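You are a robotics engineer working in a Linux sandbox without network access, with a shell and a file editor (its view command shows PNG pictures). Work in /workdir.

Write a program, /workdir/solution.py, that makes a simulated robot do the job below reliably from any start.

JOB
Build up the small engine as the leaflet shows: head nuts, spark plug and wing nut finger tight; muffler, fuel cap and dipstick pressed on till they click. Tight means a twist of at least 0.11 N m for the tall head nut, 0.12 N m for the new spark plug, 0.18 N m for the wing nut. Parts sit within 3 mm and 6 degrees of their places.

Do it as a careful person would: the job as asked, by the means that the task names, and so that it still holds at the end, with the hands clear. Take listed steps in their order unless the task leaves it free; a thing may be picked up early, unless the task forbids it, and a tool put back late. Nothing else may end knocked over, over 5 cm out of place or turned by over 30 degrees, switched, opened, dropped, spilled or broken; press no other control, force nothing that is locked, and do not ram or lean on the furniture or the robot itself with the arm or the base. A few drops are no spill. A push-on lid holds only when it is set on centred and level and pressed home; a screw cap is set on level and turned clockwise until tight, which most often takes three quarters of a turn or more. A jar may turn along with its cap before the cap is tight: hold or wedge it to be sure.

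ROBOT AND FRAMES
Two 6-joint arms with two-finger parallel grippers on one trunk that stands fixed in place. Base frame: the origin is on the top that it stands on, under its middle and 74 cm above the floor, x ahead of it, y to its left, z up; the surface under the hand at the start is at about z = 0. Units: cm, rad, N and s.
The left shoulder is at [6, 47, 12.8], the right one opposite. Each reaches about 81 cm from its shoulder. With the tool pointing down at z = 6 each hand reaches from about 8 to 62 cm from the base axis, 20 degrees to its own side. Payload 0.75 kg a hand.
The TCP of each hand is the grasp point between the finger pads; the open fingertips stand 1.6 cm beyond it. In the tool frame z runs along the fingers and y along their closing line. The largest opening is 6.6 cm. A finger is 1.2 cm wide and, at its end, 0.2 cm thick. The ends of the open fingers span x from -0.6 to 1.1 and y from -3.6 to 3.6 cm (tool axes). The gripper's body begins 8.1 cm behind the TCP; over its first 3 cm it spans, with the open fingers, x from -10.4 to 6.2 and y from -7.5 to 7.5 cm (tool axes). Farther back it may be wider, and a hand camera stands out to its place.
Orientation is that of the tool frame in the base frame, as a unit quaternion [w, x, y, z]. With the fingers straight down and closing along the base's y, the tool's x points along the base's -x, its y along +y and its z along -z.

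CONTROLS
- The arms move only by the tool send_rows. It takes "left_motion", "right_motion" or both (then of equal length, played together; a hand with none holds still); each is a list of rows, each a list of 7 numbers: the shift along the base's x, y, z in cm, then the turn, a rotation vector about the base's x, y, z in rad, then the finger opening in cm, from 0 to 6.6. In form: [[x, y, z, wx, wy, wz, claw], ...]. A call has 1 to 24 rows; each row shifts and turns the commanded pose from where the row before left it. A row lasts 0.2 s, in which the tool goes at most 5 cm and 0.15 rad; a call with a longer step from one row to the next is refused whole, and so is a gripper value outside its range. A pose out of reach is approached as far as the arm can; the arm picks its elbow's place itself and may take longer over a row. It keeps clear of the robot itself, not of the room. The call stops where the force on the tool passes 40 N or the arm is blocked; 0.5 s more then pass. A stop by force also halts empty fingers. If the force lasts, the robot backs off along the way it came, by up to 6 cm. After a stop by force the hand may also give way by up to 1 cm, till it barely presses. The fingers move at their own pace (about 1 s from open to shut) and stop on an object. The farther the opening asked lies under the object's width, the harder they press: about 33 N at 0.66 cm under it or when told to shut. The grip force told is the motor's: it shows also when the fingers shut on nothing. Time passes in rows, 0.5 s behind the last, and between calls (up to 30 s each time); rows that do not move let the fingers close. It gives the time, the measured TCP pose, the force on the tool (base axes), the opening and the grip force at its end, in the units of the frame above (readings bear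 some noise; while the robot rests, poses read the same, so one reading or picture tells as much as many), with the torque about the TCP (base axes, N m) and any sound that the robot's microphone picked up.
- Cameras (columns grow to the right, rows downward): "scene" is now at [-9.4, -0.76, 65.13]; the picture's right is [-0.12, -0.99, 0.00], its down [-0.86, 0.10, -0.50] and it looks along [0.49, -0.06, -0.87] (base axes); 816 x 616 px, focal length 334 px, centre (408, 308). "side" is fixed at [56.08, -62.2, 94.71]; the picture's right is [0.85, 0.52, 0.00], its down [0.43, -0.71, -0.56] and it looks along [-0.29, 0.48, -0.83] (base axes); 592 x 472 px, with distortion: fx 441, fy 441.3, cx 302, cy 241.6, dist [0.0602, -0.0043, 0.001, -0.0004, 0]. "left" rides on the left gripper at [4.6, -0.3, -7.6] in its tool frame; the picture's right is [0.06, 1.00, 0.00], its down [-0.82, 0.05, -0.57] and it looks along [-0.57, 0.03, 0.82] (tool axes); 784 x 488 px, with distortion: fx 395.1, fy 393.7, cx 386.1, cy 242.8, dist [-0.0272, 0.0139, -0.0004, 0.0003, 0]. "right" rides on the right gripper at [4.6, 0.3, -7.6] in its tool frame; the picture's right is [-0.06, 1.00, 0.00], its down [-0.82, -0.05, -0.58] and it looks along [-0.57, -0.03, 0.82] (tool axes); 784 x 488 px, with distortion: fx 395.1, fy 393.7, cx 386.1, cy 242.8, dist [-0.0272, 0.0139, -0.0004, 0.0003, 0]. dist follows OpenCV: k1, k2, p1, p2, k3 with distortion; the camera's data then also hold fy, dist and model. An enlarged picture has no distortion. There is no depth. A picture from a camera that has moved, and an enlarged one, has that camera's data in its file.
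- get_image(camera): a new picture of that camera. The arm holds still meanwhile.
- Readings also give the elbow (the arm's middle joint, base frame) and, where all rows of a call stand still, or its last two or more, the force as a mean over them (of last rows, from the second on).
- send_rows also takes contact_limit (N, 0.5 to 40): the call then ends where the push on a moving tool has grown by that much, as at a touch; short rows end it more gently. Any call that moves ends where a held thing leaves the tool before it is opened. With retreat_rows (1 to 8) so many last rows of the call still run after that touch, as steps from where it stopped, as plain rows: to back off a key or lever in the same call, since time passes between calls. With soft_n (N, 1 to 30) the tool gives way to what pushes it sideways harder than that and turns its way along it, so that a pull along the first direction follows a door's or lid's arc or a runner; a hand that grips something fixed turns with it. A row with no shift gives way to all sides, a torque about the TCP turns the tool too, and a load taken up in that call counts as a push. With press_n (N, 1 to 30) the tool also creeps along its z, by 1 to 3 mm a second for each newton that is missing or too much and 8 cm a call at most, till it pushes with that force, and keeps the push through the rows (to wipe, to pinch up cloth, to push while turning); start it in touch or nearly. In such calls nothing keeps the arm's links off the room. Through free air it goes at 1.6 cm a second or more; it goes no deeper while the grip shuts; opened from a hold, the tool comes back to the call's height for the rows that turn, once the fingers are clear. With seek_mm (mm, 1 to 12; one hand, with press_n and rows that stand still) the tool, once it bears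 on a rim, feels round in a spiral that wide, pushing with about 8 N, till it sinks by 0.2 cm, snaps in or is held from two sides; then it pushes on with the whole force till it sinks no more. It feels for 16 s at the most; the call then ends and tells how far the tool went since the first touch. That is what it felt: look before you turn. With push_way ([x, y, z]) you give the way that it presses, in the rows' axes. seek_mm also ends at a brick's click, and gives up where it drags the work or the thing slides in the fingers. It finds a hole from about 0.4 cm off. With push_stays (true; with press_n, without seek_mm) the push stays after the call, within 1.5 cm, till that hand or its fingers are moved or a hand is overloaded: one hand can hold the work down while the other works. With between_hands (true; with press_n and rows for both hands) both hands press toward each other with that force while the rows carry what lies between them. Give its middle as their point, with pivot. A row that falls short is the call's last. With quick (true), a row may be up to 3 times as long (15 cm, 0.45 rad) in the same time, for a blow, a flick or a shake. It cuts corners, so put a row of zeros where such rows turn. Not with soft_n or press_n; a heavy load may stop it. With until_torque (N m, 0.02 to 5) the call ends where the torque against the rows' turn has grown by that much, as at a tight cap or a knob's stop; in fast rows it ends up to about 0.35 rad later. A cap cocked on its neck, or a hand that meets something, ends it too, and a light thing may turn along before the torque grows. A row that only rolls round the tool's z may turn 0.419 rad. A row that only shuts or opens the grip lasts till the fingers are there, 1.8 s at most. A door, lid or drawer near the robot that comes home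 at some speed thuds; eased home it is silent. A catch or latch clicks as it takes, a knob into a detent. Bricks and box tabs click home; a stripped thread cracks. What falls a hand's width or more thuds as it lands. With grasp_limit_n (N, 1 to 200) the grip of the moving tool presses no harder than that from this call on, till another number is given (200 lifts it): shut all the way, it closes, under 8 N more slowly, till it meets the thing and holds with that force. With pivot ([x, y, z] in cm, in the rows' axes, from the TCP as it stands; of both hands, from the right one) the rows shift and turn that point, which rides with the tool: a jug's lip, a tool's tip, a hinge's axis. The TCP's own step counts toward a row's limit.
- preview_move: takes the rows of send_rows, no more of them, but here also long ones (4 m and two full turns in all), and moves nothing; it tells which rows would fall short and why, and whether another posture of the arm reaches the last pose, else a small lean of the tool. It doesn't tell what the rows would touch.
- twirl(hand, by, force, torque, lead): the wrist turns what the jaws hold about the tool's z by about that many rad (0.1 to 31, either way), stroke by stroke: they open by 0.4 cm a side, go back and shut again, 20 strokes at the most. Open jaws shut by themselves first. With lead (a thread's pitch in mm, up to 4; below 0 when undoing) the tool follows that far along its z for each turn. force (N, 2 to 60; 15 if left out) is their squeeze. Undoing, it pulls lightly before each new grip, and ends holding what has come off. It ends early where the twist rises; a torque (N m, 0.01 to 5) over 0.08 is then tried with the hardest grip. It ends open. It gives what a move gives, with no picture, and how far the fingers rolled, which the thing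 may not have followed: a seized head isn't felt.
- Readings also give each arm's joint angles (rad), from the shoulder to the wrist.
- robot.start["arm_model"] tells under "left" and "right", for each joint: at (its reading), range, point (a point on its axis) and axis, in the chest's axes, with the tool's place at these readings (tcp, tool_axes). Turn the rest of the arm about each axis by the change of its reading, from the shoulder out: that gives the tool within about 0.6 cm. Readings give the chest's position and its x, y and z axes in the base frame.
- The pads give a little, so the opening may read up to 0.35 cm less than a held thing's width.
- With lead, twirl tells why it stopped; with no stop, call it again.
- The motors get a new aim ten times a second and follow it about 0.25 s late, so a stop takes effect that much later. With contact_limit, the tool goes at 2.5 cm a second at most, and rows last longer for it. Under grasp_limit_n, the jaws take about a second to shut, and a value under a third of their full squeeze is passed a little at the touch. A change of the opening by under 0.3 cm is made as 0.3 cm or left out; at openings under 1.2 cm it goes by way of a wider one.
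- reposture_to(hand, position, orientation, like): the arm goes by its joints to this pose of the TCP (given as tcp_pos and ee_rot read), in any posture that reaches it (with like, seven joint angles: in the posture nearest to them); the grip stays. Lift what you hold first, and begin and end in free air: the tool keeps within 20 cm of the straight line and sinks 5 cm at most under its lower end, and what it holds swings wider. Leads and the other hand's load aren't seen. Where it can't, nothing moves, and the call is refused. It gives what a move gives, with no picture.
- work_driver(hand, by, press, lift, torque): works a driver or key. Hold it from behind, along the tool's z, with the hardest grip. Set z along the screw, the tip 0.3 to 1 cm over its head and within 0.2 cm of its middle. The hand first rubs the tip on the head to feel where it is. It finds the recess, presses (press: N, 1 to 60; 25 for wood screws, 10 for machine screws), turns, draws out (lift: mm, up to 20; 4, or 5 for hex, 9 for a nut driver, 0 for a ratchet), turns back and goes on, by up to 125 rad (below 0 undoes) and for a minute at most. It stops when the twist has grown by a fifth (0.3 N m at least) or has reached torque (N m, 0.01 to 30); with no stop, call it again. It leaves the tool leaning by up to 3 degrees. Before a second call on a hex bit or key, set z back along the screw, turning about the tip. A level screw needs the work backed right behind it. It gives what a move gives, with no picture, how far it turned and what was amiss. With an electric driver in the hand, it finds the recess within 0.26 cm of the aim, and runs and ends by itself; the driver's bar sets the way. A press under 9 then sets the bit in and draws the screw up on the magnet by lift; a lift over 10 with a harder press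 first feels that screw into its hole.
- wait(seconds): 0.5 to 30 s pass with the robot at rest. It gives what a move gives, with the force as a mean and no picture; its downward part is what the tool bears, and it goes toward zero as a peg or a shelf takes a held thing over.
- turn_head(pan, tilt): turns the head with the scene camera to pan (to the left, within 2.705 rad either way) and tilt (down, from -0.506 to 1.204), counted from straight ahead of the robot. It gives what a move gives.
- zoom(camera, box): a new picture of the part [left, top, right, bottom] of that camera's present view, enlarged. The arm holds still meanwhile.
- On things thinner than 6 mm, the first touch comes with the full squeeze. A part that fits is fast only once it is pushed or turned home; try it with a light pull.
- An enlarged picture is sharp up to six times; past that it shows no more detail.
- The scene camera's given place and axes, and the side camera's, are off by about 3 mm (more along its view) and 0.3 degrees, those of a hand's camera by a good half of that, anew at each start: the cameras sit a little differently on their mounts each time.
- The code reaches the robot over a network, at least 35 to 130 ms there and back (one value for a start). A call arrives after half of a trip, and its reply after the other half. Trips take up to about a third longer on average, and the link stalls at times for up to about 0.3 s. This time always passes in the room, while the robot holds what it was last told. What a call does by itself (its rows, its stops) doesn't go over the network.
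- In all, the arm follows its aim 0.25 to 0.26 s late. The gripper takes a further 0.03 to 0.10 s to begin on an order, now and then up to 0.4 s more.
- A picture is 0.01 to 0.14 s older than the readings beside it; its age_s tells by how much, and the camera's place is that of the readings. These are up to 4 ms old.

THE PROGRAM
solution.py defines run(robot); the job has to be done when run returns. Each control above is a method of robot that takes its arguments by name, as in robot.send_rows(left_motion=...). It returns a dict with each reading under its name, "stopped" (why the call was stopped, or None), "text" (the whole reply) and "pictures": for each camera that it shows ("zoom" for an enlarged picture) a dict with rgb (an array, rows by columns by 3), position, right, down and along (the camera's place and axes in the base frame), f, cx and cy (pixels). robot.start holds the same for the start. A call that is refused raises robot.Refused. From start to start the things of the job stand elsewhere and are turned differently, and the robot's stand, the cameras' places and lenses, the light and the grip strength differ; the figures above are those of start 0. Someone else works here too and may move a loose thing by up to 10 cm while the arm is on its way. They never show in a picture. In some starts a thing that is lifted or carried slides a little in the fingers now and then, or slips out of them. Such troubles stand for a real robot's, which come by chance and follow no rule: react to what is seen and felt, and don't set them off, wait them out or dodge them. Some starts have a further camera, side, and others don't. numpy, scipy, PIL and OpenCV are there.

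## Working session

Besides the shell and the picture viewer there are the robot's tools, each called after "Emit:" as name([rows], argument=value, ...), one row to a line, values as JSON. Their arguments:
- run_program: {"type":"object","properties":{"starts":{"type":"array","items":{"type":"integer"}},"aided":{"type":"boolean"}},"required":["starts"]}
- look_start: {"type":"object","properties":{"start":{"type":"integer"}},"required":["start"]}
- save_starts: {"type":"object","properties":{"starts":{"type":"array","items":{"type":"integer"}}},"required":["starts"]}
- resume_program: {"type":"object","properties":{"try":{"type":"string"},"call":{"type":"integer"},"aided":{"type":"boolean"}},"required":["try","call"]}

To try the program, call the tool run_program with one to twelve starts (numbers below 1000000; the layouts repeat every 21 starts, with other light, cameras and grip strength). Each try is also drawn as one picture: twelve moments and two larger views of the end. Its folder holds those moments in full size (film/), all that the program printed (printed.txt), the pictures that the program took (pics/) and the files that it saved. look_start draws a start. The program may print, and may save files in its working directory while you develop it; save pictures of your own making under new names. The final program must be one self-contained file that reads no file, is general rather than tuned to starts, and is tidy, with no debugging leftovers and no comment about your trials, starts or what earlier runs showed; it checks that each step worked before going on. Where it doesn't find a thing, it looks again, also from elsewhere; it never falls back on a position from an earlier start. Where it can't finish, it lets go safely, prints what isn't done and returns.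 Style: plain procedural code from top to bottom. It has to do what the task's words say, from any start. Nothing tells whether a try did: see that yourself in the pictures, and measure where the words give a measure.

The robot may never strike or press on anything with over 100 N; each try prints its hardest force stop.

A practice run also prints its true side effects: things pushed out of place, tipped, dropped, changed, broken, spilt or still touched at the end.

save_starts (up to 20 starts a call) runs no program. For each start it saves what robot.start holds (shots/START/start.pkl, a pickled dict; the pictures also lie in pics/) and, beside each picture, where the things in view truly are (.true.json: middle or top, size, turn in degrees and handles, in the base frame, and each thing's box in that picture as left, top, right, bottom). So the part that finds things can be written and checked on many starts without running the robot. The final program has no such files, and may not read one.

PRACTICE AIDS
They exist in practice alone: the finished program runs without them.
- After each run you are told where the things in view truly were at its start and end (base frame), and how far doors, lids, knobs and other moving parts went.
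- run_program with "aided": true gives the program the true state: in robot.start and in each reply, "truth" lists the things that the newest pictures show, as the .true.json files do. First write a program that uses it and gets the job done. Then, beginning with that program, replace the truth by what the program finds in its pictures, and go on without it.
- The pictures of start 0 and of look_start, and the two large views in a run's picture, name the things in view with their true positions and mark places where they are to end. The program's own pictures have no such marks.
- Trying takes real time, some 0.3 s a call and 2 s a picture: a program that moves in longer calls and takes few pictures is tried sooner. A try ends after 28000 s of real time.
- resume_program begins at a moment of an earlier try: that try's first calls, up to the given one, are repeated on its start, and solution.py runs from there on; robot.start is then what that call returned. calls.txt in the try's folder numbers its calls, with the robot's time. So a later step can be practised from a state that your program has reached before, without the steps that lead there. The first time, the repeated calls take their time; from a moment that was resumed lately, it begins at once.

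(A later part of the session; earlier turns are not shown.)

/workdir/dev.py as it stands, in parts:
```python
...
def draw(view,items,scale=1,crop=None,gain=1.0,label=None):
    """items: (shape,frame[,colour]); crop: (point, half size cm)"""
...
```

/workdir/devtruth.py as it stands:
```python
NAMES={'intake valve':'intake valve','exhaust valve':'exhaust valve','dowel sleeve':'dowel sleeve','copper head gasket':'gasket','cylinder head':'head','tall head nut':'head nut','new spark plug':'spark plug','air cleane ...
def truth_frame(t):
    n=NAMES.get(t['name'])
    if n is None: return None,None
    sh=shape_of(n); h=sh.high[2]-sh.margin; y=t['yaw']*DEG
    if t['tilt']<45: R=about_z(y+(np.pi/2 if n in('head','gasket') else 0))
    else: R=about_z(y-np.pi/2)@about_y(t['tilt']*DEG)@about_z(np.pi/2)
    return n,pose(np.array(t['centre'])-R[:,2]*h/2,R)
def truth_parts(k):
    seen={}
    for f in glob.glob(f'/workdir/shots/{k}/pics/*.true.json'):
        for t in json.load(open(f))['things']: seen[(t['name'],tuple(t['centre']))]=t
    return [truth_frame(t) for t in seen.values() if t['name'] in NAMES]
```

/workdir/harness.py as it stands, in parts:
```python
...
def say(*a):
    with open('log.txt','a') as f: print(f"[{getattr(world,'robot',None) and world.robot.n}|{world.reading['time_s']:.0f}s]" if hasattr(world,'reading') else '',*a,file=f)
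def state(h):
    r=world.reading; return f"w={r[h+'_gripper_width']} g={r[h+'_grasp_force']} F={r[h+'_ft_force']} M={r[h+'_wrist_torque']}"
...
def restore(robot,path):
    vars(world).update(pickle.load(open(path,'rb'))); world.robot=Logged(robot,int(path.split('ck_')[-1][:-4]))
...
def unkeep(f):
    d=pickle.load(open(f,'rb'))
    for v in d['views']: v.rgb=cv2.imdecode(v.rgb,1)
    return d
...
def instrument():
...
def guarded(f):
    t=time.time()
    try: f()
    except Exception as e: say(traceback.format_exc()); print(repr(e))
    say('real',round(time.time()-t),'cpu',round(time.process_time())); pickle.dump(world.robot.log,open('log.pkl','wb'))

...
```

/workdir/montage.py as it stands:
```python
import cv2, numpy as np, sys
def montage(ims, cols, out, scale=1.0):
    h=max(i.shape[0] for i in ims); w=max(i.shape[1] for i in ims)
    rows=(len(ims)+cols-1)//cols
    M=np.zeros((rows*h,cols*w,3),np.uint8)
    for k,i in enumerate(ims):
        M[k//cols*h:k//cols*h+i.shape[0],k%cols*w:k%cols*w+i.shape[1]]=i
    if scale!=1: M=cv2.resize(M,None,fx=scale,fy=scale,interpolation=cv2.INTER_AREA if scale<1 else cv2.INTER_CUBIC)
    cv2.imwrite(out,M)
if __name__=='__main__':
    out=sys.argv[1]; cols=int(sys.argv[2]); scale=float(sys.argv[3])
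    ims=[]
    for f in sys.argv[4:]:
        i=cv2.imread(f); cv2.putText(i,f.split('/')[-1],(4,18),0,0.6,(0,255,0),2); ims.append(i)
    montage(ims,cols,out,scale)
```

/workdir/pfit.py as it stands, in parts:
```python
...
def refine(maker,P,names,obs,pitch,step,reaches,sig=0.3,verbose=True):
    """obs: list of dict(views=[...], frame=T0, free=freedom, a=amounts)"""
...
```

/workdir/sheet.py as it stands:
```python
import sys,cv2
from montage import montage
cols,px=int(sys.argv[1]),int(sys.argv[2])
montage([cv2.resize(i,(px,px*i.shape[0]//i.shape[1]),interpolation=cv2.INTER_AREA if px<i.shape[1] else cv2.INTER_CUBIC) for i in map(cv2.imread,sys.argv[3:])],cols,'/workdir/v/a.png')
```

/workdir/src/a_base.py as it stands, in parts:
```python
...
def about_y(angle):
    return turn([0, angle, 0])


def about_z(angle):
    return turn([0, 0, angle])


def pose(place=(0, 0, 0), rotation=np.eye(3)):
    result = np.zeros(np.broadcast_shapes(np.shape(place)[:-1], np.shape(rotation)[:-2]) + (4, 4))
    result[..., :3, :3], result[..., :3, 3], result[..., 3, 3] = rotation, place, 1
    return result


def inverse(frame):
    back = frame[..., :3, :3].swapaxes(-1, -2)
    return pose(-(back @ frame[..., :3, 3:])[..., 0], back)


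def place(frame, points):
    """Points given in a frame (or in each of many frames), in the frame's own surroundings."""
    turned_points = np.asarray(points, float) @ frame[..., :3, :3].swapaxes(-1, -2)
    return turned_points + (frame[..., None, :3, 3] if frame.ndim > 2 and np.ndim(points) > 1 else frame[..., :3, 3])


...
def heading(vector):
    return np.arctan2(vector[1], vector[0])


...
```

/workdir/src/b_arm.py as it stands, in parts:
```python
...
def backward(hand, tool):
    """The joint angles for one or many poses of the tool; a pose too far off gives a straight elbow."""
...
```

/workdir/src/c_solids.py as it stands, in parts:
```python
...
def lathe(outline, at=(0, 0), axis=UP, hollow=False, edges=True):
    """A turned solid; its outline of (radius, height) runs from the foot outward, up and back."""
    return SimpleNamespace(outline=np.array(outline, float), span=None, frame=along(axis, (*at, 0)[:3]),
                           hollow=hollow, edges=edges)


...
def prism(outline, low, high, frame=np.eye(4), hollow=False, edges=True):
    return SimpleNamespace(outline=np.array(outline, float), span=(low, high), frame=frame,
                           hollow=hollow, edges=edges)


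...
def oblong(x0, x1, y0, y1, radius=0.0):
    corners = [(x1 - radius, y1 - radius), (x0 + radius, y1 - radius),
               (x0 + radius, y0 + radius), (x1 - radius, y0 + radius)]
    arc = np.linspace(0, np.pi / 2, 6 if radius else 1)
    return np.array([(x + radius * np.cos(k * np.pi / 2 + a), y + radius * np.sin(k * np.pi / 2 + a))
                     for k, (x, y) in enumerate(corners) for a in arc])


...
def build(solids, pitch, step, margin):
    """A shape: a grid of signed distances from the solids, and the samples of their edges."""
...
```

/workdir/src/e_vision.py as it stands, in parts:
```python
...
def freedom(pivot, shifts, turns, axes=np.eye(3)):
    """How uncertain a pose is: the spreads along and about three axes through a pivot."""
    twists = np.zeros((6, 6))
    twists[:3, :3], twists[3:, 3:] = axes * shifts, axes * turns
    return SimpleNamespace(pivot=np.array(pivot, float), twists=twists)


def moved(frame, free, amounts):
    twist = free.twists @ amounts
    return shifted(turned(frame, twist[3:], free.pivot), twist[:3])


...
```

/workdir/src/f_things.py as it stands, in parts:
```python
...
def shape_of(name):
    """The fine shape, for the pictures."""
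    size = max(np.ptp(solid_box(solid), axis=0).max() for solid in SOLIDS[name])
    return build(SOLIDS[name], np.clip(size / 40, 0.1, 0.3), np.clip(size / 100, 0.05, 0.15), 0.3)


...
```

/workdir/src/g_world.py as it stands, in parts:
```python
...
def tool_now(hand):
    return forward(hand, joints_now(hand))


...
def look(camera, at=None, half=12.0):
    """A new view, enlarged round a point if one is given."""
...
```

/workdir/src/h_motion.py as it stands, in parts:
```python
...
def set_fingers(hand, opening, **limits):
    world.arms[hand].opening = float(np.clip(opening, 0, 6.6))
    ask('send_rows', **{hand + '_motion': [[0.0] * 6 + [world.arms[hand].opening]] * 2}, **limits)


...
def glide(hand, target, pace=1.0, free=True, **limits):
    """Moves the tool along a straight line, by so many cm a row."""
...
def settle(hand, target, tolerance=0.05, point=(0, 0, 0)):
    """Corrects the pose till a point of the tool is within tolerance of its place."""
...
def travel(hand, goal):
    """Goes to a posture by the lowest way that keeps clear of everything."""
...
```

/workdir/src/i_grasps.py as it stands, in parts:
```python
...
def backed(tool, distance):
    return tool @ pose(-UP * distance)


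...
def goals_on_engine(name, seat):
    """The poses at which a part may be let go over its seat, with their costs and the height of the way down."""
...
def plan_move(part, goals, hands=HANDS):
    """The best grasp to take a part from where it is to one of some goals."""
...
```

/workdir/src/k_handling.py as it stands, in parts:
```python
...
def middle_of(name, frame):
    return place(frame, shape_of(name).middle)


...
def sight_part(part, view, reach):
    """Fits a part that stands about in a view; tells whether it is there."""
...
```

```bash
cd /workdir && cat > lg <<'EOF'
#!/bin/bash
# lg RUN [from] [to]: compact log
awk -F'[][|]' -v a=${2:-37} -v b=${3:-99999} '/^\[/{on=($2>=a&&$2<=b)} on' /workdir/runs/$1/log.txt | grep -v "${SKIP:-engine \|settle \|^    \|^  File}" | sed 's/  */ /g; s/\[ /[/g; s/ \]/]/g; s/array//g; s/score //; s/True //' | cut -c1-${W:-150}
EOF
chmod +x lg; ./lg 010_start0 37 75; echo; ./lg 010_start6; python3 sheet.py 6 250 $(ls runs/010_start0/ov/* | grep -v engine | head -6) $(ls runs/010_start6/ov/* | grep -v engine | grep -v "see_[dg]" | sed -n '2,5p;11,24p')
```

```text
[39|74s] part intake valve 0.72 n 161 off [-0.16 -0.14 0.05] [-0.2 0.6 -0.1]
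[48|82s] part intake valve 0.76 n 124 off [0.03 0.01 -0.01] [-0.1 0.3 -0.1]
[51|86s] fingers (0,) w=0.46 g=33.6 F=[-1.8, -0.3, 0.6] M=[0.04, 0.04, -0.06]
[53|87s] held intake valve 0.81 (0.80) n 57 off [0.02 0.01 -0.04] [0.1 -0.4 -0.2] w=0.46 g=32.6 F=[0.0, -0.5, -6.1] M=[0.07, 0.03, 0.03]
[53|87s] truth off [-0.11 -0.1 -0.01] tilt 80.5 82
[56|97s] held intake valve 0.66 (0.57) n 48 off [0.23 -0.01 -0.07] [-0. -0.7 0.] w=0.46 g=32.8 F=[0.9, 1.3, 4.5] M=[-0.12, 0.06, -0.01]
[56|97s] truth off [-0.08 -0.22 -0.04] tilt 1.3 1
[59|99s] held intake valve 0.71 (0.71) n 44 off [-0.05 0. -0.03] [-0. -0.2 0.] w=0.46 g=32.8 F=[-3.9, -10.7, -3.2] M=[0.05, 0.07, 0.05]
[59|99s] truth off [-0.1 -0.14 0.01] tilt 0.3 2
[65|104s] over seat [0.16 0.06 5.8] w=0.46 g=32.8 F=[0.9, 2.5, 7.8] M=[-0.2, 0.12, 0.0]
[67|106s] held intake valve 0.71 (0.71) n 43 off [-0.01 -0.02 -0.01] [0.1 -0. -0.1] w=0.46 g=33.6 F=[0.4, -0.8, -6.5] M=[0.17, -0.03, 0.03]
[67|106s] truth off [-0.15 -0.14 -0.06] tilt 0.0 3
[69|106s] held intake valve 0.70 (0.59) n 47 off [0.04 0.01 0.02] [-0.2 -0. 0.2] w=0.46 g=33.5 F=[-1.8, -3.6, 1.3] M=[-0.07, 0.07, -0.12]
[69|106s] truth off [-0.09 -0.18 -0.02] tilt 0.4 3

[40|79s] part dowel sleeve 0.70 n 129 off [0.02 0.11 0.14] [0. -0.2 0.]
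[43|81s] part dowel sleeve 0.61 n 127 off [0.02 0.02 0.04] [-0.2 0. -0.]
[46|85s] fingers (0,) w=1.09 g=29.0 F=[0.5, -1.0, 4.8] M=[0.08, -0.04, -0.12]
[48|87s] held dowel sleeve 0.55 (0.44) n 88 off [-0.22 -0.04 0.48] [1.3 -0.8 0.3] w=1.09 g=29.0 F=[0.0, 0.6, -6.0] M=[-0.16, -0.07, 0.06]
[48|87s] truth off [-0.15 0.05 -0.35] tilt 1.6 0
[52|102s] held dowel sleeve 0.62 (0.52) n 88 off [0.03 0.02 0.17] [-0.7 1.5 -0.1] w=1.09 g=29.0 F=[0.7, -2.6, 4.5] M=[0.13, -0.02, -0.1]
[52|102s] truth off [0.04 -0.11 -0.53] tilt 1.3 1
[55|104s] held dowel sleeve 0.62 (0.62) n 84 off [-0.03 0.02 -0.02] [-0.1 -0. -0.] w=1.09 g=29.1 F=[3.8, -10.6, 5.9] M=[0.14, -0.02, 0.1]
[55|104s] truth off [0.08 -0.15 -0.54] tilt 0.2 1
[59|108s] over seat [0.08 0.06 3.47] w=1.09 g=28.8 F=[7.8, -14.7, 5.6] M=[0.07, 0.15, -0.12]
[60|112s] over seat [0.08 -0.12 1.74] w=1.09 g=28.5 F=[3.3, -5.3, 7.0] M=[0.1, 0.09, 0.05]
[62|114s] held dowel sleeve 0.59 (0.52) n 96 off [0.05 -0. -0.35] [-1.4 -3.2 -0.1] w=1.09 g=28.8 F=[-7.3, 13.1, -6.9] M=[-0.11, -0.05, -0.03]
[62|114s] truth off [0.06 -0.08 -0.32] tilt 3.5 3
[64|115s] held dowel sleeve 0.65 (0.65) n 93 off [0.02 -0. 0.] [0. -0.1 0.] w=1.09 g=29.0 F=[-7.2, 13.9, -7.3] M=[-0.07, -0.11, 0.07]
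[64|115s] truth off [0.06 -0.11 -0.28] tilt 0.2 1
[72|122s] over seat [0.01 -0.06 3.35] w=1.09 g=29.2 F=[6.7, -16.5, 5.1] M=[0.08, 0.11, -0.05]
[73|125s] over seat [0.06 -0.04 0.71] w=1.09 g=28.3 F=[6.8, -15.3, 3.5] M=[0.13, 0.07, 0.01]
[74|127s] fingers (2.1900000000000004,) w=2.19 g=0.1 F=[6.3, -10.4, 1.6] M=[-0.04, 0.05, 0.02]
[77|128s] truth [(([-0. , 0.02, 0.04]), 16.0, -105.0, 0)]
[77|128s] == checkpoint dowel sleeve
[77|128s] plan dowel sleeve at [15.3 22.7 0.] 1.38 left lean 15 [-1. -0.1 2.5 -0.4 0.6 1.3] [-1.1 0.5 1.1 0. 1.3 -0.1]
[79|133s] part dowel sleeve 0.62 n 150 off [0.1 0.04 -0.14] [0. -0.1 0.]
[82|136s] part dowel sleeve 0.62 n 148 off [-0.04 -0.01 -0.02] [0. 0.1 -0.]
[85|139s] fingers (0,) w=1.09 g=28.8 F=[-1.5, 2.9, 3.9] M=[0.07, 0.15, 0.02]
[87|141s] held dowel sleeve 0.69 (0.65) n 86 off [-0.01 -0.03 -0.08] [0.4 0.4 -0.2] w=1.09 g=28.9 F=[0.5, 1.5, -6.7] M=[-0.12, -0.07, -0.05]
[87|141s] truth off [0.06 0.07 -0.09] tilt 1.0 1
[89|147s] held dowel sleeve 0.64 (0.64) n 86 off [0.03 0.03 0.01] [0. 0.1 -0.] w=1.09 g=28.9 F=[-1.0, 0.4, 4.0] M=[0.17, -0.03, -0.02]
[89|147s] truth off [-0.06 -0.12 -0.08] tilt 0.5 1
[93|150s] held dowel sleeve 0.64 (0.64) n 85 off [-0.03 -0.01 -0.02] [-0. 0.4 0.] w=1.09 g=29.1 F=[-7.6, 15.7, -6.7] M=[-0.1, -0.09, 0.03]
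[93|150s] truth off [0.02 -0.14 -0.09] tilt 0.7 1
[97|154s] over seat [0.02 0.01 3.35] w=1.09 g=28.9 F=[9.3, -17.9, 5.4] M=[0.17, 0.02, -0.05]
[98|157s] over seat [-0.04 -0.01 0.92] w=1.09 g=29.7 F=[0.8, 0.5, 2.9] M=[-0.02, -0.07, -0.06]
[99|158s] fingers (2.1900000000000004,) w=2.18 g=0.0 F=[-1.8, 4.9, 0.0] M=[-0.12, -0.11, -0.01]
[102|160s] truth [(([0.05, 0.12, 0.02]), 16.0, -16.0, 0)]
[102|160s] == checkpoint gasket
[102|160s] plan gasket at [40.6 30.6 0.8] 1.73 left lean 0 [-0.5 0.2 2.1 -0. 0.9 0.8] [-1.2 0.4 1.2 -0. 1.6 0.4]
[104|164s] part gasket 0.86 n 243 off [0.21 -0.13 0.21] [-0.1 0.2 -0.6]
[110|169s] part gasket 0.85 n 260 off [-0.03 -0.02 0.01] [0.1 0. 0.]
[115|174s] fingers (0,) w=2.23 g=13.8 F=[4.5, -3.2, -0.1] M=[0.04, 0.15, 0.1]
[117|176s] held gasket 0.84 (0.46) n 214 off [0.11 0.04 0.03] [-0.6 -0.6 0.4] w=2.23 g=13.7 F=[-0.8, -1.2, -7.0] M=[-0.04, -0.11, -0.09]
[117|176s] truth off [0.22 -0.24 -0.22] tilt 0.3 0
[119|181s] held gasket 0.83 (0.83) n 211 off [0.04 -0. -0.] [-0. -0. -0.] w=2.23 g=14.2 F=[0.3, -2.1, 4.8] M=[0.12, 0.08, 0.08]
[119|181s] truth off [0.01 -0. -0.15] tilt 0.4 0
[121|182s] held gasket 0.81 (0.81) n 208 off [-0.01 -0.02 0.01] [0.1 0.2 0.1] w=2.23 g=13.8 F=[0.0, -3.0, 4.1] M=[0.11, 0.16, 0.09]
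[121|182s] truth off [-0.01 0. -0.12] tilt 0.4 1
[123|185s] over seat [-0.02 0.02 2.5] w=2.23 g=13.6 F=[7.0, -15.3, 5.1] M=[0.11, 0.13, -0.11]
[124|187s] over seat [-0. -0.08 0.75] w=2.23 g=13.7 F=[-0.1, -0.7, 4.4] M=[0.14, 0.02, 0.1]
[125|188s] fingers (3.13,) w=3.13 g=0.0 F=[1.3, -1.1, 4.9] M=[0.09, 0.11, 0.02]
[128|190s] truth [(([-0.01, -0.06, 0.11]), 16.1, -90.0, 0)]
[128|190s] == checkpoint head
[128|190s] plan head at [23.9 27.5 -0.5] 0.50 left lean 7 [-0.9 -0.1 2.4 0.2 0.8 -1.3] [-1.2 0.5 1. 0.1 1.6 -1.2]
[130|195s] part head 0.58 n 948 off [0.14 -0.03 0.53] [0.4 0. -0.5]
[139|203s] part head 0.56 n 884 off [0.01 0.01 -0.02] [0. 0.1 -0.]
[148|212s] fingers (0,) w=5.68 g=28.6 F=[2.7, -2.1, -0.1] M=[0.03, -0.08, 0.06]
[150|213s] held head 0.52 (0.20) n 738 off [0.12 -0.36 0.22] [0.2 -1.1 0.3] w=4.91 g=28.2 F=[-0.2, -0.6, -11.8] M=[-0.11, -0.12, 0.07]
[150|213s] truth off [0.19 0.01 0.03] tilt 1.1 1
[152|219s] held head 0.59 (0.59) n 739 off [0.01 0. 0.] [-0. 0. -0.] w=4.91 g=28.7 F=[-0.9, 4.2, -3.1] M=[0.16, 0.01, -0.06]
[152|219s] truth off [0.02 -0.04 0.01] tilt 0.2 1
[156|222s] held head 0.58 (0.58) n 739 off [0.01 0.01 -0.01] [-0. 0.1 0.] w=4.91 g=28.4 F=[-8.0, 17.0, -13.4] M=[-0.12, -0.02, -0.1]
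[156|222s] truth off [-0.01 -0.01 -0.01] tilt 0.2 1
[158|225s] over seat [-0.07 -0.05 2.34] w=4.91 g=29.2 F=[9.9, -20.0, 3.5] M=[0.14, 0.1, -0.05]
[159|227s] over seat [-0.02 -0.08 0.12] w=4.91 g=28.5 F=[7.3, -17.0, 2.8] M=[0.18, 0.16, -0.1]
[160|228s] fingers (5.36,) w=5.32 g=0.1 F=[5.3, -11.5, 2.2] M=[0.14, 0.14, 0.0]
[163|230s] truth [(([-0.04, -0.04, -0.08]), 17.7, -90.0, 0)]
[163|230s] == checkpoint head nut
[163|230s] plan head nut at [46.1 6.5 1.1] 2.23 left lean -60 [-0.6 0.6 1.6 -0.8 0.6 1.4] [-0.7 0.2 1.6 -1.1 1.5 -1.3]
[165|236s] part head nut False 0.17 n 212 off [0.67 -0.64 0.02] [0. -0. -0.6]
[165|236s] Traceback (most recent call last):
<run_path>.Trouble: the head nut is not where it was

[165|236s] real 314 cpu 13
```

View /workdir/v/a.png

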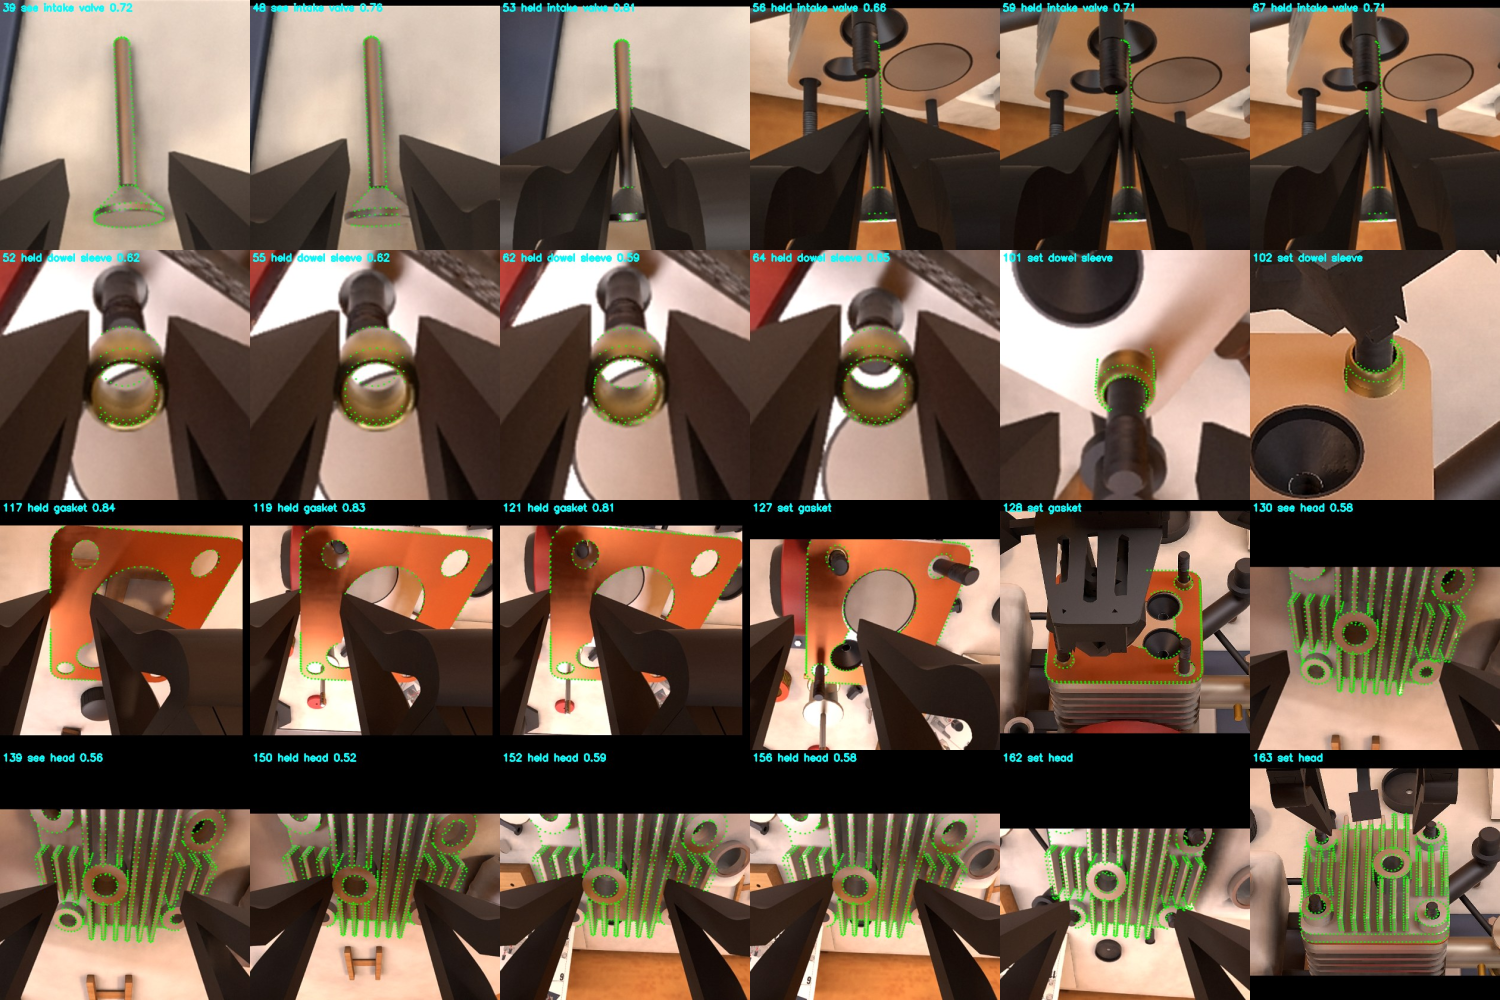

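```bash
cd /workdir && python3 - <<'EOF'
from dev import *
ims=[]
for f,half in [('0040_see_dowel_sleeve',1.3),('0082_see_dowel_sleeve',1.3),('0048_held_dowel_sleeve',1.3),('0087_held_dowel_sleeve',1.3),('0165_see_head_nut',4),('0139_see_head',4.5),('0150_held_head',4.5),('0102_set_dowel_sleeve',1.3)]:
    d=unkeep(f'runs/010_start6/views/{f}.pkl'); v=d['views'][0]; m=middle_of(d['name'],d['frame'])
    ims.append(draw(v,[(shape_of(d['name']),d['start'])] if 'nut' in f else [],crop=(m,half,370),gain=1.4,label=f))
montage(ims,4,'v/a.png')
EOF
```

```text
(no output)
```

View /workdir/v/a.png

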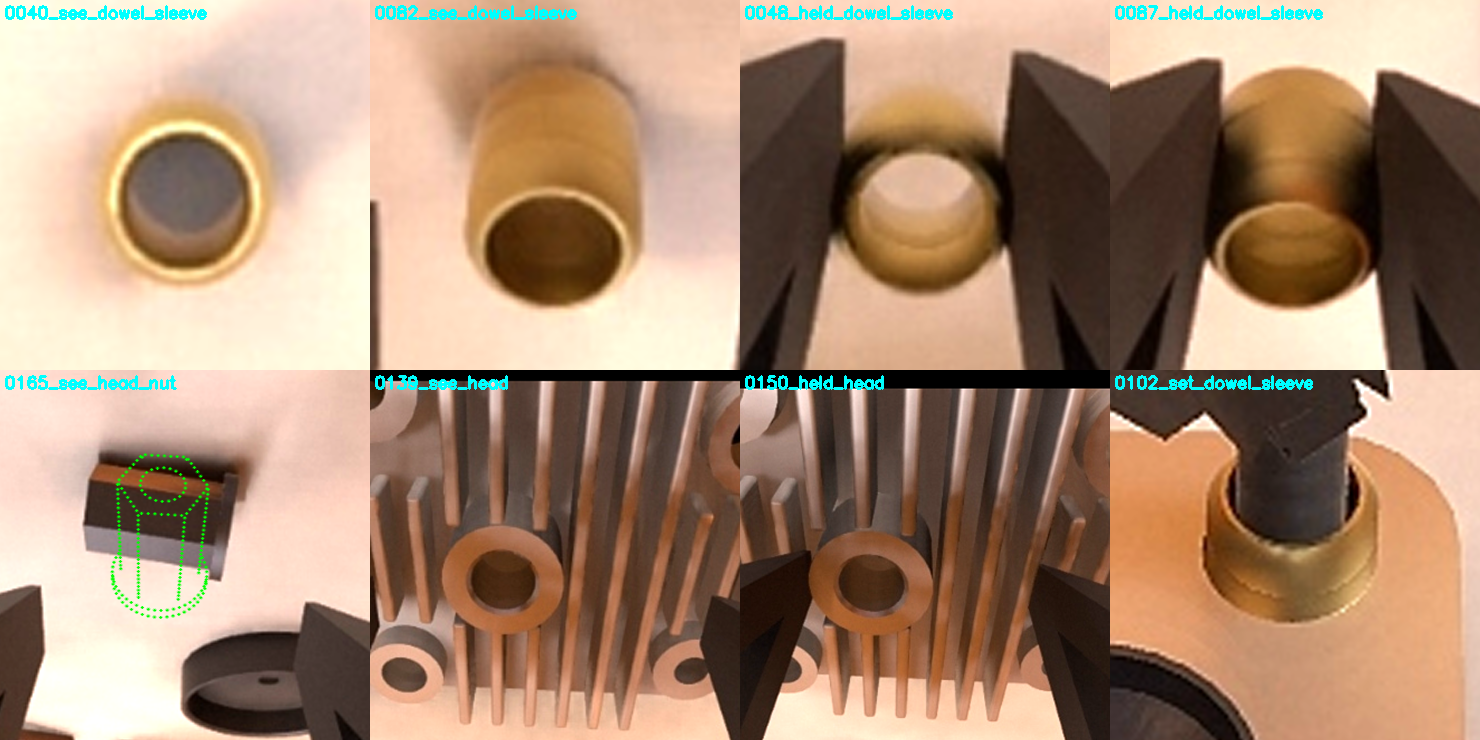

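```bash
cd /workdir && SKIP=xx ./lg 010_start6 130 150 | grep settle; python3 - <<'EOF'
from dev import *
L=pickle.load(open('runs/010_start6/log.pkl','rb'))
ck=pickle.load(open('runs/010_start6/ck_128.pkl','rb')); vars(world).update(ck)
H=unkeep('runs/010_start6/views/0139_see_head.pkl')['frame']; print(H[:3,3])
for n,name,k,r in L:
    if 140<=n<=149 and 'time_s' in r:
        world.reading=r; T=inverse(H)@tool_now('left'); print(n,place(T,UP*1.6),r['left_gripper_width'],r['left_grasp_force'],r['left_ft_force'],r['time_s'])
print(L[147][3]['text'][:900])
EOF
```

```text
[138|203s] settle 7 calls [-0.11 0.07 -0.02] 0.4
[147|210s] settle 7 calls [0.13 0. 0.03] 0.59
[24.05 27.49  0.  ]
140 [ 0.09 -0.35  2.37] 6.1 0.1 [1.1, -1.1, 4.9] 204.3
141 [-0.04 -0.4   2.36] 6.1 0.1 [-0.6, 2.6, -0.4] 205.3
142 [ 0.08 -0.49  2.36] 6.1 0.1 [-0.1, 0.0, -1.8] 206.2
143 [ 0.06 -0.36  2.36] 6.1 0.1 [-0.7, 3.1, -2.3] 207.0
144 [-0.02 -0.38  2.36] 6.1 0.1 [-1.6, 3.2, -1.2] 207.9
145 [ 0.   -0.38  2.36] 6.1 0.0 [2.9, -2.7, -3.4] 208.7
146 [ 0.   -0.38  2.37] 6.1 0.1 [2.0, -2.9, -3.1] 209.5
147 [ 0.16 -0.47  2.43] 6.1 0.1 [5.7, -4.4, -3.0] 210.3
148 [ 0.16 -0.49  2.44] 5.68 28.6 [2.7, -2.1, -0.1] 211.5
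149 [-0.04 -0.18  5.01] 4.91 28.2 [-0.2, -0.6, -11.8] 213.4
time_s: 211.5
left_tcp_pos: [23.88, 27.49, 4.05]
left_ee_rot: [0.056, -0.161, 0.985, 0.011]
left_ft_force: [2.7, -2.1, -0.1]
left_mean force: [3.5, -2.81, -0.56]
left_wrist_torque: [0.03, -0.08, 0.06]
left_gripper_width: 5.68
left_grasp_force: 28.6
left_joint angles: [0.911, -0.105, 0.0, 2.377, -0.145, 0.841, 1.328]
left_elbow: [7.7, 44.79, 43.31]
right_tcp_pos: [19.79, -46.87, 29.8]
right_ee_rot: [0.061, 0.01, 0.998, 0.004]
right_ft_force: [0.1, 0.3, -0.7]
right_mean force: [-0.37, 0.11, -0.31]
right_wrist_torque: [0.0, 0.01, 0.02]
right_gripper_width: 6.6
right_grasp_force: 0.0
right_joint angles: [-0.003, -0.766, 0.0, 1.958, 0.009, 1.827, 0.019]
right_elbow: [-10.51, -46.9, 38.5]
left joints allow a turn about the tool's z of: [4.363, -1.745]
chest position: [-0.0, -0.0, 12.8]
chest axes: [[1.0, 0.0, 0.0], [0.0, 1.0, 0.0], [0.0, 0.0, 1.0]]
head pan, tilt: [0.0, 0.981]
```

```bash
cd /workdir && cat > solution.py <<'EOF'
import sys; sys.path.insert(0,'/workdir')
exec(open('/workdir/dev.py').read())
def run(robot):
    instrument()
    def job():
        restore(robot,'/workdir/runs/010_start6/ck_128.pkl')
        p=[p for p in world.parts if p.name=='head'][0]; h='left'
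        plan=plan_move(p,goals_on_engine('head',KINDS['head'].seats[0])); travel(h,backward(h,backed(plan.pick,5.5))); sight_part(p,look(h),1.5); sight_part(p,look(h),.3)
        set_fingers(h,0); R=(inverse(p.frame)@plan.pick)[:3,:3]; R=about_z(heading(R[:,1])-np.pi/2)@about_y(np.pi)
        for x,y in [(3,.44),(3,0),(3,1.76),(0,2.64),(0,3.08),(0,3.52),(0,-3.52),(0,-3.08),(0,-2.75),(2.3,2.7),(0,4.4)]:
            T=lambda z:p.frame@pose((x,y,z+1.6),R)
            glide(h,T(3.5)); settle(h,T(3.4),.06,UP*1.6); glide(h,T(1.3),.25,False)
            say('probe',x,y,place(inverse(p.frame)@tool_now(h),UP*1.6),state(h)); glide(h,T(3.8),.6,False)
    guarded(job)
EOF
```

```text
(no output)
```

Emit:
resume_program(try="010_start6", call=128)

```text
start 6: the program ran to its end; ended at 263 s after 62 calls; force stops 6, the hardest at 53 N; side effects: none; picture: runs/011_start6/film.png
truly, at the start (base frame, cm): intake valve middle [34.3, -23.5, 0.7], turned -171.0 degrees; exhaust valve middle [42.2, -7.1, 0.7], turned -113.0 degrees; dowel sleeve middle [12.1, 4.5, 0.7], turned 107.0 degrees; dowel sleeve middle [15.3, 22.7, 0.7], turned -72.0 degrees; copper head gasket middle [40.6, 30.6, 1.3], turned -71.0 degrees; cylinder head middle [23.9, 27.5, 1.5], turned -75.0 degrees; air cleaner pan middle [51.2, 0.2, 0.7], turned 20.0 degrees; pleated element middle [15.9, -15.8, 1.8], turned 127.0 degrees; air cleaner lid middle [24.4, -38.9, 0.6], turned 0.0 degrees; tank strainer middle [9.2, 30.8, 1.6], turned 27.0 degrees; tall head nut middle [45.8, 8.5, 0.9], turned -170.0 degrees; tall head nut middle [11.3, 14.0, 0.9], turned 95.0 degrees; tall head nut middle [30.1, -17.6, 0.9], turned -116.0 degrees; tall head nut middle [41.1, -0.5, 0.9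], turned -160.0 degrees; new spark plug middle [40.9, -29.5, 6.4], turned -88.0 degrees; wing nut middle [24.9, -18.4, 0.8], turned -117.0 degrees
truly, at the end (base frame, cm): intake valve middle [34.3, -23.5, 0.7], turned -171.0 degrees; exhaust valve middle [42.2, -7.1, 0.7], turned -113.0 degrees; dowel sleeve middle [24.0, 6.5, 16.0], turned -105.0 degrees; dowel sleeve middle [30.6, -1.5, 16.0], turned -16.0 degrees; copper head gasket middle [27.0, 2.4, 16.1], turned -90.0 degrees; cylinder head middle [24.0, 27.1, 1.5], turned -74.0 degrees; air cleaner pan middle [51.2, 0.2, 0.7], turned 20.0 degrees; pleated element middle [15.9, -15.8, 1.8], turned 127.0 degrees; air cleaner lid middle [24.4, -38.9, 0.6], turned 0.0 degrees; tank strainer middle [9.2, 30.8, 1.6], turned 27.0 degrees; tall head nut middle [45.8, 8.5, 0.9], turned -170.0 degrees; tall head nut middle [11.3, 14.0, 0.9], turned 95.0 degrees; tall head nut middle [30.1, -17.6, 0.9], turned -116.0 degrees; tall head nut middle [41.1, -0.5, 0.9], turned -160.0 degrees; new spark plug middle [40.9, -29.5, 6.4], turned -88.0 degrees; wing nut middle [24.9, -18.4, 0.8], turned -117.0 degrees
Trouble('the arm was held up')
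```

```bash
cd /workdir && ls runs | tail -1; grep probe runs/$(ls runs | tail -1)/log.txt
```

```text
011_start6
[138|206s] probe 3 0.44 [3.12 0.15 2.82] w=0.0 g=0.1 F=[-7.3, 4.5, 1.1] M=[0.15, 0.09, 0.08]
[149|218s] probe 3 0 [ 3.34 -0.48  2.81] w=0.0 g=0.0 F=[-0.4, -1.0, -0.9] M=[0.04, -0.02, 0.05]
[160|229s] probe 3 1.76 [2.94 1.64 2.8 ] w=0.22 g=0.0 F=[-2.4, 1.7, -0.9] M=[-0.04, -0.17, -0.03]
[171|241s] probe 0 2.64 [0.03 2.6  2.09] w=0.31 g=15.4 F=[-1.0, -1.0, -0.2] M=[0.18, 0.06, 0.01]
[175|246s] probe 0 3.08 [0.06 3.12 1.72] w=0.0 g=0.1 F=[-2.1, 1.5, 18.9] M=[0.09, 0.17, -0.04]
[186|258s] probe 0 3.52 [-0.02  3.42  2.3 ] w=0.0 g=0.4 F=[-4.4, 4.4, -0.3] M=[-0.08, -0.14, 0.04]
```

```bash
cd /workdir && grep '!' runs/011_start6/log.txt | cut -c1-330; python3 - <<'EOF'
import pickle
L=pickle.load(open('runs/011_start6/log.pkl','rb'))
for n,name,k,r in L:
    if r.get('stopped') and n in(137,185): print(n,[l for l in r['text'].split('\n') if not l.startswith(('right','chest','head'))])
EOF
sed -i 's/glide(h,T(1.3),.25,False)/glide(h,T(1.0),.12,False,contact_limit=7)/' solution.py
```

```text
[137|203s]    ! send_rows stopped=stopped in row 9 (left hand): the force on the tool passed its limit at 53 N (the readings are from after the stop); the commanded pose is now the measured one
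[148|214s]    ! send_rows stopped=stopped in row 9 (left hand): the force on the tool passed its limit at 42 N (the readings are from after the stop); the commanded pose is now the measured one
[159|225s]    ! send_rows stopped=stopped in row 9 (left hand): the force on the tool passed its limit at 51 N (the readings are from after the stop); the commanded pose is now the measured one
[170|237s]    ! send_rows stopped=stopped in row 9 (left hand): the force on the tool passed its limit at 42 N (the readings are from after the stop); the commanded pose is now the measured one
[185|254s]    ! send_rows stopped=stopped in row 9 (left hand): the force on the tool passed its limit at 44 N (the readings are from after the stop); the commanded pose is now the measured one
[189|261s]    ! send_rows stopped=stopped in row 1 (left hand): the force on the tool passed its limit at 50 N (the readings are from after the stop); the commanded pose is now the measured one
137 ['time_s: 205.7', 'left_tcp_pos: [26.66, 28.78, 4.58]', 'left_ee_rot: [-0.013, -0.162, 0.987, -0.007]', 'left_ft_force: [-3.1, 3.0, 0.4]', 'left_wrist_torque: [-0.08, -0.1, 0.08]', 'left_gripper_width: 0.0', 'left_grasp_force: 0.0', 'left_joint angles: [0.7, -0.061, 0.0, 2.3, 0.037, 0.911, 1.004]', 'left_elbow: [9.11, 44.4, 43.1]', "left joints allow a turn about the tool's z of: [4.014, -1.92]", 'stops so far: 1, the hardest at 53 N', 'stopped in row 9 (left hand): the force on the tool passed its limit at 53 N (the readings are from after the stop); the commanded pose is now the measured one']
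185 ['time_s: 256.8', 'left_tcp_pos: [22.85, 31.03, 4.06]', 'left_ee_rot: [-0.012, -0.163, 0.987, -0.002]', 'left_ft_force: [1.0, -0.8, -0.6]', 'left_wrist_torque: [0.03, 0.0, -0.03]', 'left_gripper_width: 0.0', 'left_grasp_force: 1.1', 'left_joint angles: [0.74, -0.18, 0.0, 2.45, 0.028, 0.881, 1.049]', 'left_elbow: [6.39, 46.71, 43.4]', "left joints allow a turn about the tool's z of: [4.014, -1.92]", 'stops so far: 5, the hardest at 53 N', 'stopped in row 9 (left hand): the force on the tool passed its limit at 44 N (the readings are from after the stop); the commanded pose is now the measured one']
```

Emit:
resume_program(try="010_start6", call=128)

```text
start 6: the program ran to its end; ended at 261 s after 58 calls; force stops 1, the hardest at 44 N; side effects: none; picture: runs/012_start6/film.png
truly, at the start (base frame, cm): intake valve middle [34.3, -23.5, 0.7], turned -171.0 degrees; exhaust valve middle [42.2, -7.1, 0.7], turned -113.0 degrees; dowel sleeve middle [12.1, 4.5, 0.7], turned 107.0 degrees; dowel sleeve middle [15.3, 22.7, 0.7], turned -72.0 degrees; copper head gasket middle [40.6, 30.6, 1.3], turned -71.0 degrees; cylinder head middle [23.9, 27.5, 1.5], turned -75.0 degrees; air cleaner pan middle [51.2, 0.2, 0.7], turned 20.0 degrees; pleated element middle [15.9, -15.8, 1.8], turned 127.0 degrees; air cleaner lid middle [24.4, -38.9, 0.6], turned 0.0 degrees; tank strainer middle [9.2, 30.8, 1.6], turned 27.0 degrees; tall head nut middle [45.8, 8.5, 0.9], turned -170.0 degrees; tall head nut middle [11.3, 14.0, 0.9], turned 95.0 degrees; tall head nut middle [30.1, -17.6, 0.9], turned -116.0 degrees; tall head nut middle [41.1, -0.5, 0.9], turned -160.0 degrees; new spark plug middle [40.9, -29.5, 6.4], turned -88.0 degrees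; wing nut middle [24.9, -18.4, 0.8], turned -117.0 degrees
truly, at the end (base frame, cm): intake valve middle [34.3, -23.5, 0.7], turned -171.0 degrees; exhaust valve middle [42.2, -7.1, 0.7], turned -113.0 degrees; dowel sleeve middle [24.0, 6.5, 16.0], turned -105.0 degrees; dowel sleeve middle [30.6, -1.5, 16.0], turned -16.0 degrees; copper head gasket middle [27.0, 2.4, 16.1], turned -90.0 degrees; cylinder head middle [23.8, 27.5, 1.5], turned -74.0 degrees; air cleaner pan middle [51.2, 0.2, 0.7], turned 20.0 degrees; pleated element middle [15.9, -15.8, 1.8], turned 127.0 degrees; air cleaner lid middle [24.4, -38.9, 0.6], turned 0.0 degrees; tank strainer middle [9.2, 30.8, 1.6], turned 27.0 degrees; tall head nut middle [45.8, 8.5, 0.9], turned -170.0 degrees; tall head nut middle [11.3, 14.0, 0.9], turned 95.0 degrees; tall head nut middle [30.1, -17.6, 0.9], turned -116.0 degrees; tall head nut middle [41.1, -0.5, 0.9], turned -160.0 degrees; new spark plug middle [40.9, -29.5, 6.4], turned -88.0 degrees; wing nut middle [24.9, -18.4, 0.8], turned -117.0 degrees
Trouble('the arm was held up')
```

```bash
cd /workdir && grep 'probe\|!' runs/$(ls runs | tail -1)/log.txt | cut -c1-150
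```

```text
[136|202s]    ! send_rows stopped=stopped in row 8 (left hand): the force on the tool changed by as much as was asked; the commanded pose now lies on 
[137|206s] probe 3 0.44 [3.16 0.27 2.79] w=0.0 g=3.0 F=[-5.0, 3.7, 0.6] M=[0.16, 0.07, 0.06]
[144|211s]    ! send_rows stopped=stopped in row 11 (left hand): the force on the tool changed by as much as was asked; the commanded pose now lies on
[145|214s] probe 3 0 [ 2.99 -0.04  2.32] w=0.0 g=3.3 F=[-0.9, -0.1, 2.2] M=[0.1, 0.08, 0.03]
[155|222s]    ! send_rows stopped=stopped in row 9 (left hand): the force on the tool changed by as much as was asked; the commanded pose now lies on 
[156|225s] probe 3 1.76 [3.12 1.66 2.78] w=0.0 g=3.1 F=[-1.6, 1.0, -0.4] M=[-0.02, 0.04, -0.01]
[164|232s]    ! send_rows stopped=stopped in row 10 (left hand): the force on the tool changed by as much as was asked; the commanded pose now lies on
[165|236s] probe 0 2.64 [0.04 2.64 2.57] w=0.0 g=2.5 F=[-2.4, 2.7, -1.7] M=[-0.06, -0.11, -0.01]
[175|243s]    ! send_rows stopped=stopped in row 12 (left hand): the force on the tool changed by as much as was asked; the commanded pose now lies on
[176|247s] probe 0 3.08 [0.01 3.06 2.36] w=0.0 g=2.8 F=[3.7, -3.6, -2.4] M=[0.14, 0.04, -0.03]
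[181|251s]    ! send_rows stopped=stopped in row 13 (left hand): the force on the tool changed by as much as was asked; the commanded pose now lies on
[182|255s] probe 0 3.52 [0.02 3.41 2.32] w=0.0 g=3.1 F=[-1.7, 3.3, 1.8] M=[-0.1, -0.1, -0.1]
[185|259s]    ! send_rows stopped=stopped in row 1 (left hand): the force on the tool passed its limit at 44 N (the readings are from after the stop);
```

```bash
cd /workdir && python3 - <<'EOF'
from dev import *
L=pickle.load(open('runs/012_start6/log.pkl','rb'))
ck=pickle.load(open('runs/010_start6/ck_128.pkl','rb')); vars(world).update(ck)
H=unkeep('runs/010_start6/views/0139_see_head.pkl')['frame']
for n,name,k,r in L:
    if (n>=173 or 135<=n<=139) and 'time_s' in r:
        world.reading=r; T=inverse(H)@tool_now('left'); print(n,name[:6],place(T,UP*1.6),r['left_ft_force'],r['time_s'],np.sum(k['left_motion'],0)[:3] if 'left_motion' in k else np.array(k['position'])-r['left_tcp_pos'],len(k.get('left_motion',[])))
    if n in(136,137): print([l for l in r['text'].split('\n') if not l.startswith(('right','chest','head','left_'))])
EOF
```

```text
135 send_r [3.   0.43 3.51] [-6.9, 3.5, -0.5] 202.3 [ 0.18 -0.09  0.11] 1
136 send_r [3.13 0.31 2.86] [0.4, -0.2, -1.3] 204.6 [-0.35  0.15 -2.7 ] 21
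['time_s: 204.6', "left joints allow a turn about the tool's z of: [4.014, -1.92]", "stopped in row 8 (left hand): the force on the tool changed by as much as was asked; the commanded pose now lies on the row's line, as far along as the tool got"]
137 repost [3.12 0.27 2.87] [-5.0, 3.7, 0.6] 205.5 [ 0.56 -0.36  0.52] 0
['time_s: 205.5']
138 send_r [3.15 0.32 3.77] [0.1, 1.4, -6.5] 206.5 [-0.09 -0.15  1.36] 2
139 send_r [ 3.13 -0.1   3.63] [-5.5, 5.3, 0.7] 207.3 [ 0.03 -0.48 -0.69] 1
173 send_r [-0.09  3.17  3.45] [-4.6, 6.3, -0.3] 242.6 [-0.01 -0.06  0.  ] 1
174 send_r [-0.07  3.14  3.43] [1.3, -1.0, -2.9] 243.4 [-0.14  0.06  0.  ] 1
175 send_r [-0.05  3.07  2.4 ] [-1.2, 0.6, 0.0] 246.5 [-0.06  0.27 -2.65] 20
176 repost [-0.03  3.05  2.42] [3.7, -3.6, -2.4] 247.4 [ 0.26 -0.26  0.41] 0
177 send_r [-0.1   3.18  3.84] [0.1, 0.0, -6.7] 248.6 [ 0.14 -0.17  1.74] 3
178 send_r [-0.02  3.41  3.64] [4.3, -6.4, -0.4] 249.4 [-0.31  0.75 -0.6 ] 1
179 send_r [-0.07  3.53  3.59] [-0.7, 0.6, 2.7] 250.2 [-0.01 -0.05 -0.25] 1
180 send_r [-0.09  3.54  3.47] [1.0, -1.7, 4.3] 251.1 [-0.09  0.09 -0.18] 1
181 send_r [-0.02  3.4   2.37] [-1.3, 0.4, 0.9] 254.3 [ 0.09  0.07 -2.4 ] 21
182 repost [-0.02  3.4   2.38] [-1.7, 3.3, 1.8] 255.1 [ 0.29 -0.26  0.32] 0
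183 send_r [0.04 3.5  3.7 ] [-0.3, -1.1, -6.9] 256.3 [0.16 0.01 1.76] 3
184 send_r [ 0.03 -2.53  3.56] [-13.5, 24.7, 8.6] 258.8 [ 1.59 -6.9  -0.5 ] 8
185 send_r [ 0.06 -2.51  3.56] [-1.1, 1.7, 0.1] 259.8 [ 0.21 -0.88 -0.08] 1
186 repost [ 0.06 -2.52  3.57] [-12.0, 20.8, 4.9] 260.6 [ 0.47 -1.11  0.47] 0
```

```bash
cd /workdir && cat > m_head.py <<'EOF'
from pfit import *
def head(P):
    S=[prism(oblong(-4.7,4.7,-5.2,5.2,1.0),0,P['base'])]
    t=P['t']
    for k in range(6):
        y=(k-2.5)*P['pitch']; S+=[prism(oblong(*sp,y-t,y+t),.8,P['fin']) for sp in ([(-P['L'],-1.2),(1.2,P['L'])] if y<0 else [(-P['L'],P['L'])])]
    for sg,a in((1,'p'),(-1,'m')):
        for k in range(3):
            y=sg*(P['s0'+a]+k*P['sp']); S+=[prism(oblong(-P['l'+a],P['l'+a],y-t,y+t),.8,P['sfin'])]
    for at,i,o,top in [*zip(STUDS,(P['r1'],P['r1'],P['r2'],P['r2']),[P['ro']]*4,[P['boss']]*4),((0,P['py']),P['pi'],P['po'],P['pt'])]:
        S+=[rod(i,-1,4,at,hollow=True,edges=False),lathe([(i,0),(o,0),(o,top),(i,top)],at)]
    return S
P=dict(base=1.1,t=.12,pitch=.88,fin=3,L=4.5,s0p=3.08,s0m=3.08,sp=.88,lp=1.5,lm=1.5,sfin=3,r1=.62,r2=.44,ro=1.1,boss=2.1,py=-1.2,pi=.72,po=1.35,pt=3)
obs=[]
for fs in (['0130_see_head','0139_see_head'],['0150_held_head'],['0152_held_head'],['0162_set_head','0163_set_head']):
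    D=[unkeep(f'runs/010_start6/views/{f}.pkl') for f in fs]; T=D[-1]['frame']
    if 'see' in fs[0]: T=pose((*T[:2,3],0),about_z(heading(T[:3,0])))
    obs.append(dict(views=[d['views'][0] for d in D],frame=T,free=freedom(T[:3,3],[.2,.2,.2 if 'held' in fs[0] else .05],[.01]*3),a=np.zeros(6)))
P=refine(head,P,[k for k in P if k!='fin'],obs,.25,.07,[.25,.2,.15,.12,.1,.07,.05],verbose=True)
sh=build(head(P),.2,.07,.3); print([o['score'] for o in obs])
montage([draw(o['views'][-1],[(sh,moved(o['frame'],o['free'],o['a']))],crop=(place(o['frame'],[0,0,2]),6.5,700)) for o in (obs[0],obs[3])],2,'v/a.png')
EOF
python3 m_head.py
```

```text
base=1.201, t=0.140, pitch=0.897, L=4.553, s0p=3.147, s0m=3.144, sp=0.900, lp=1.556, lm=1.557, sfin=2.487, r1=0.626, r2=0.475, ro=1.078, boss=2.105, py=-1.195, pi=0.709, po=1.351, pt=3.095
[array([0.75, 0.74]), array([0.7]), array([0.73]), array([0.71, 0.78])]
```

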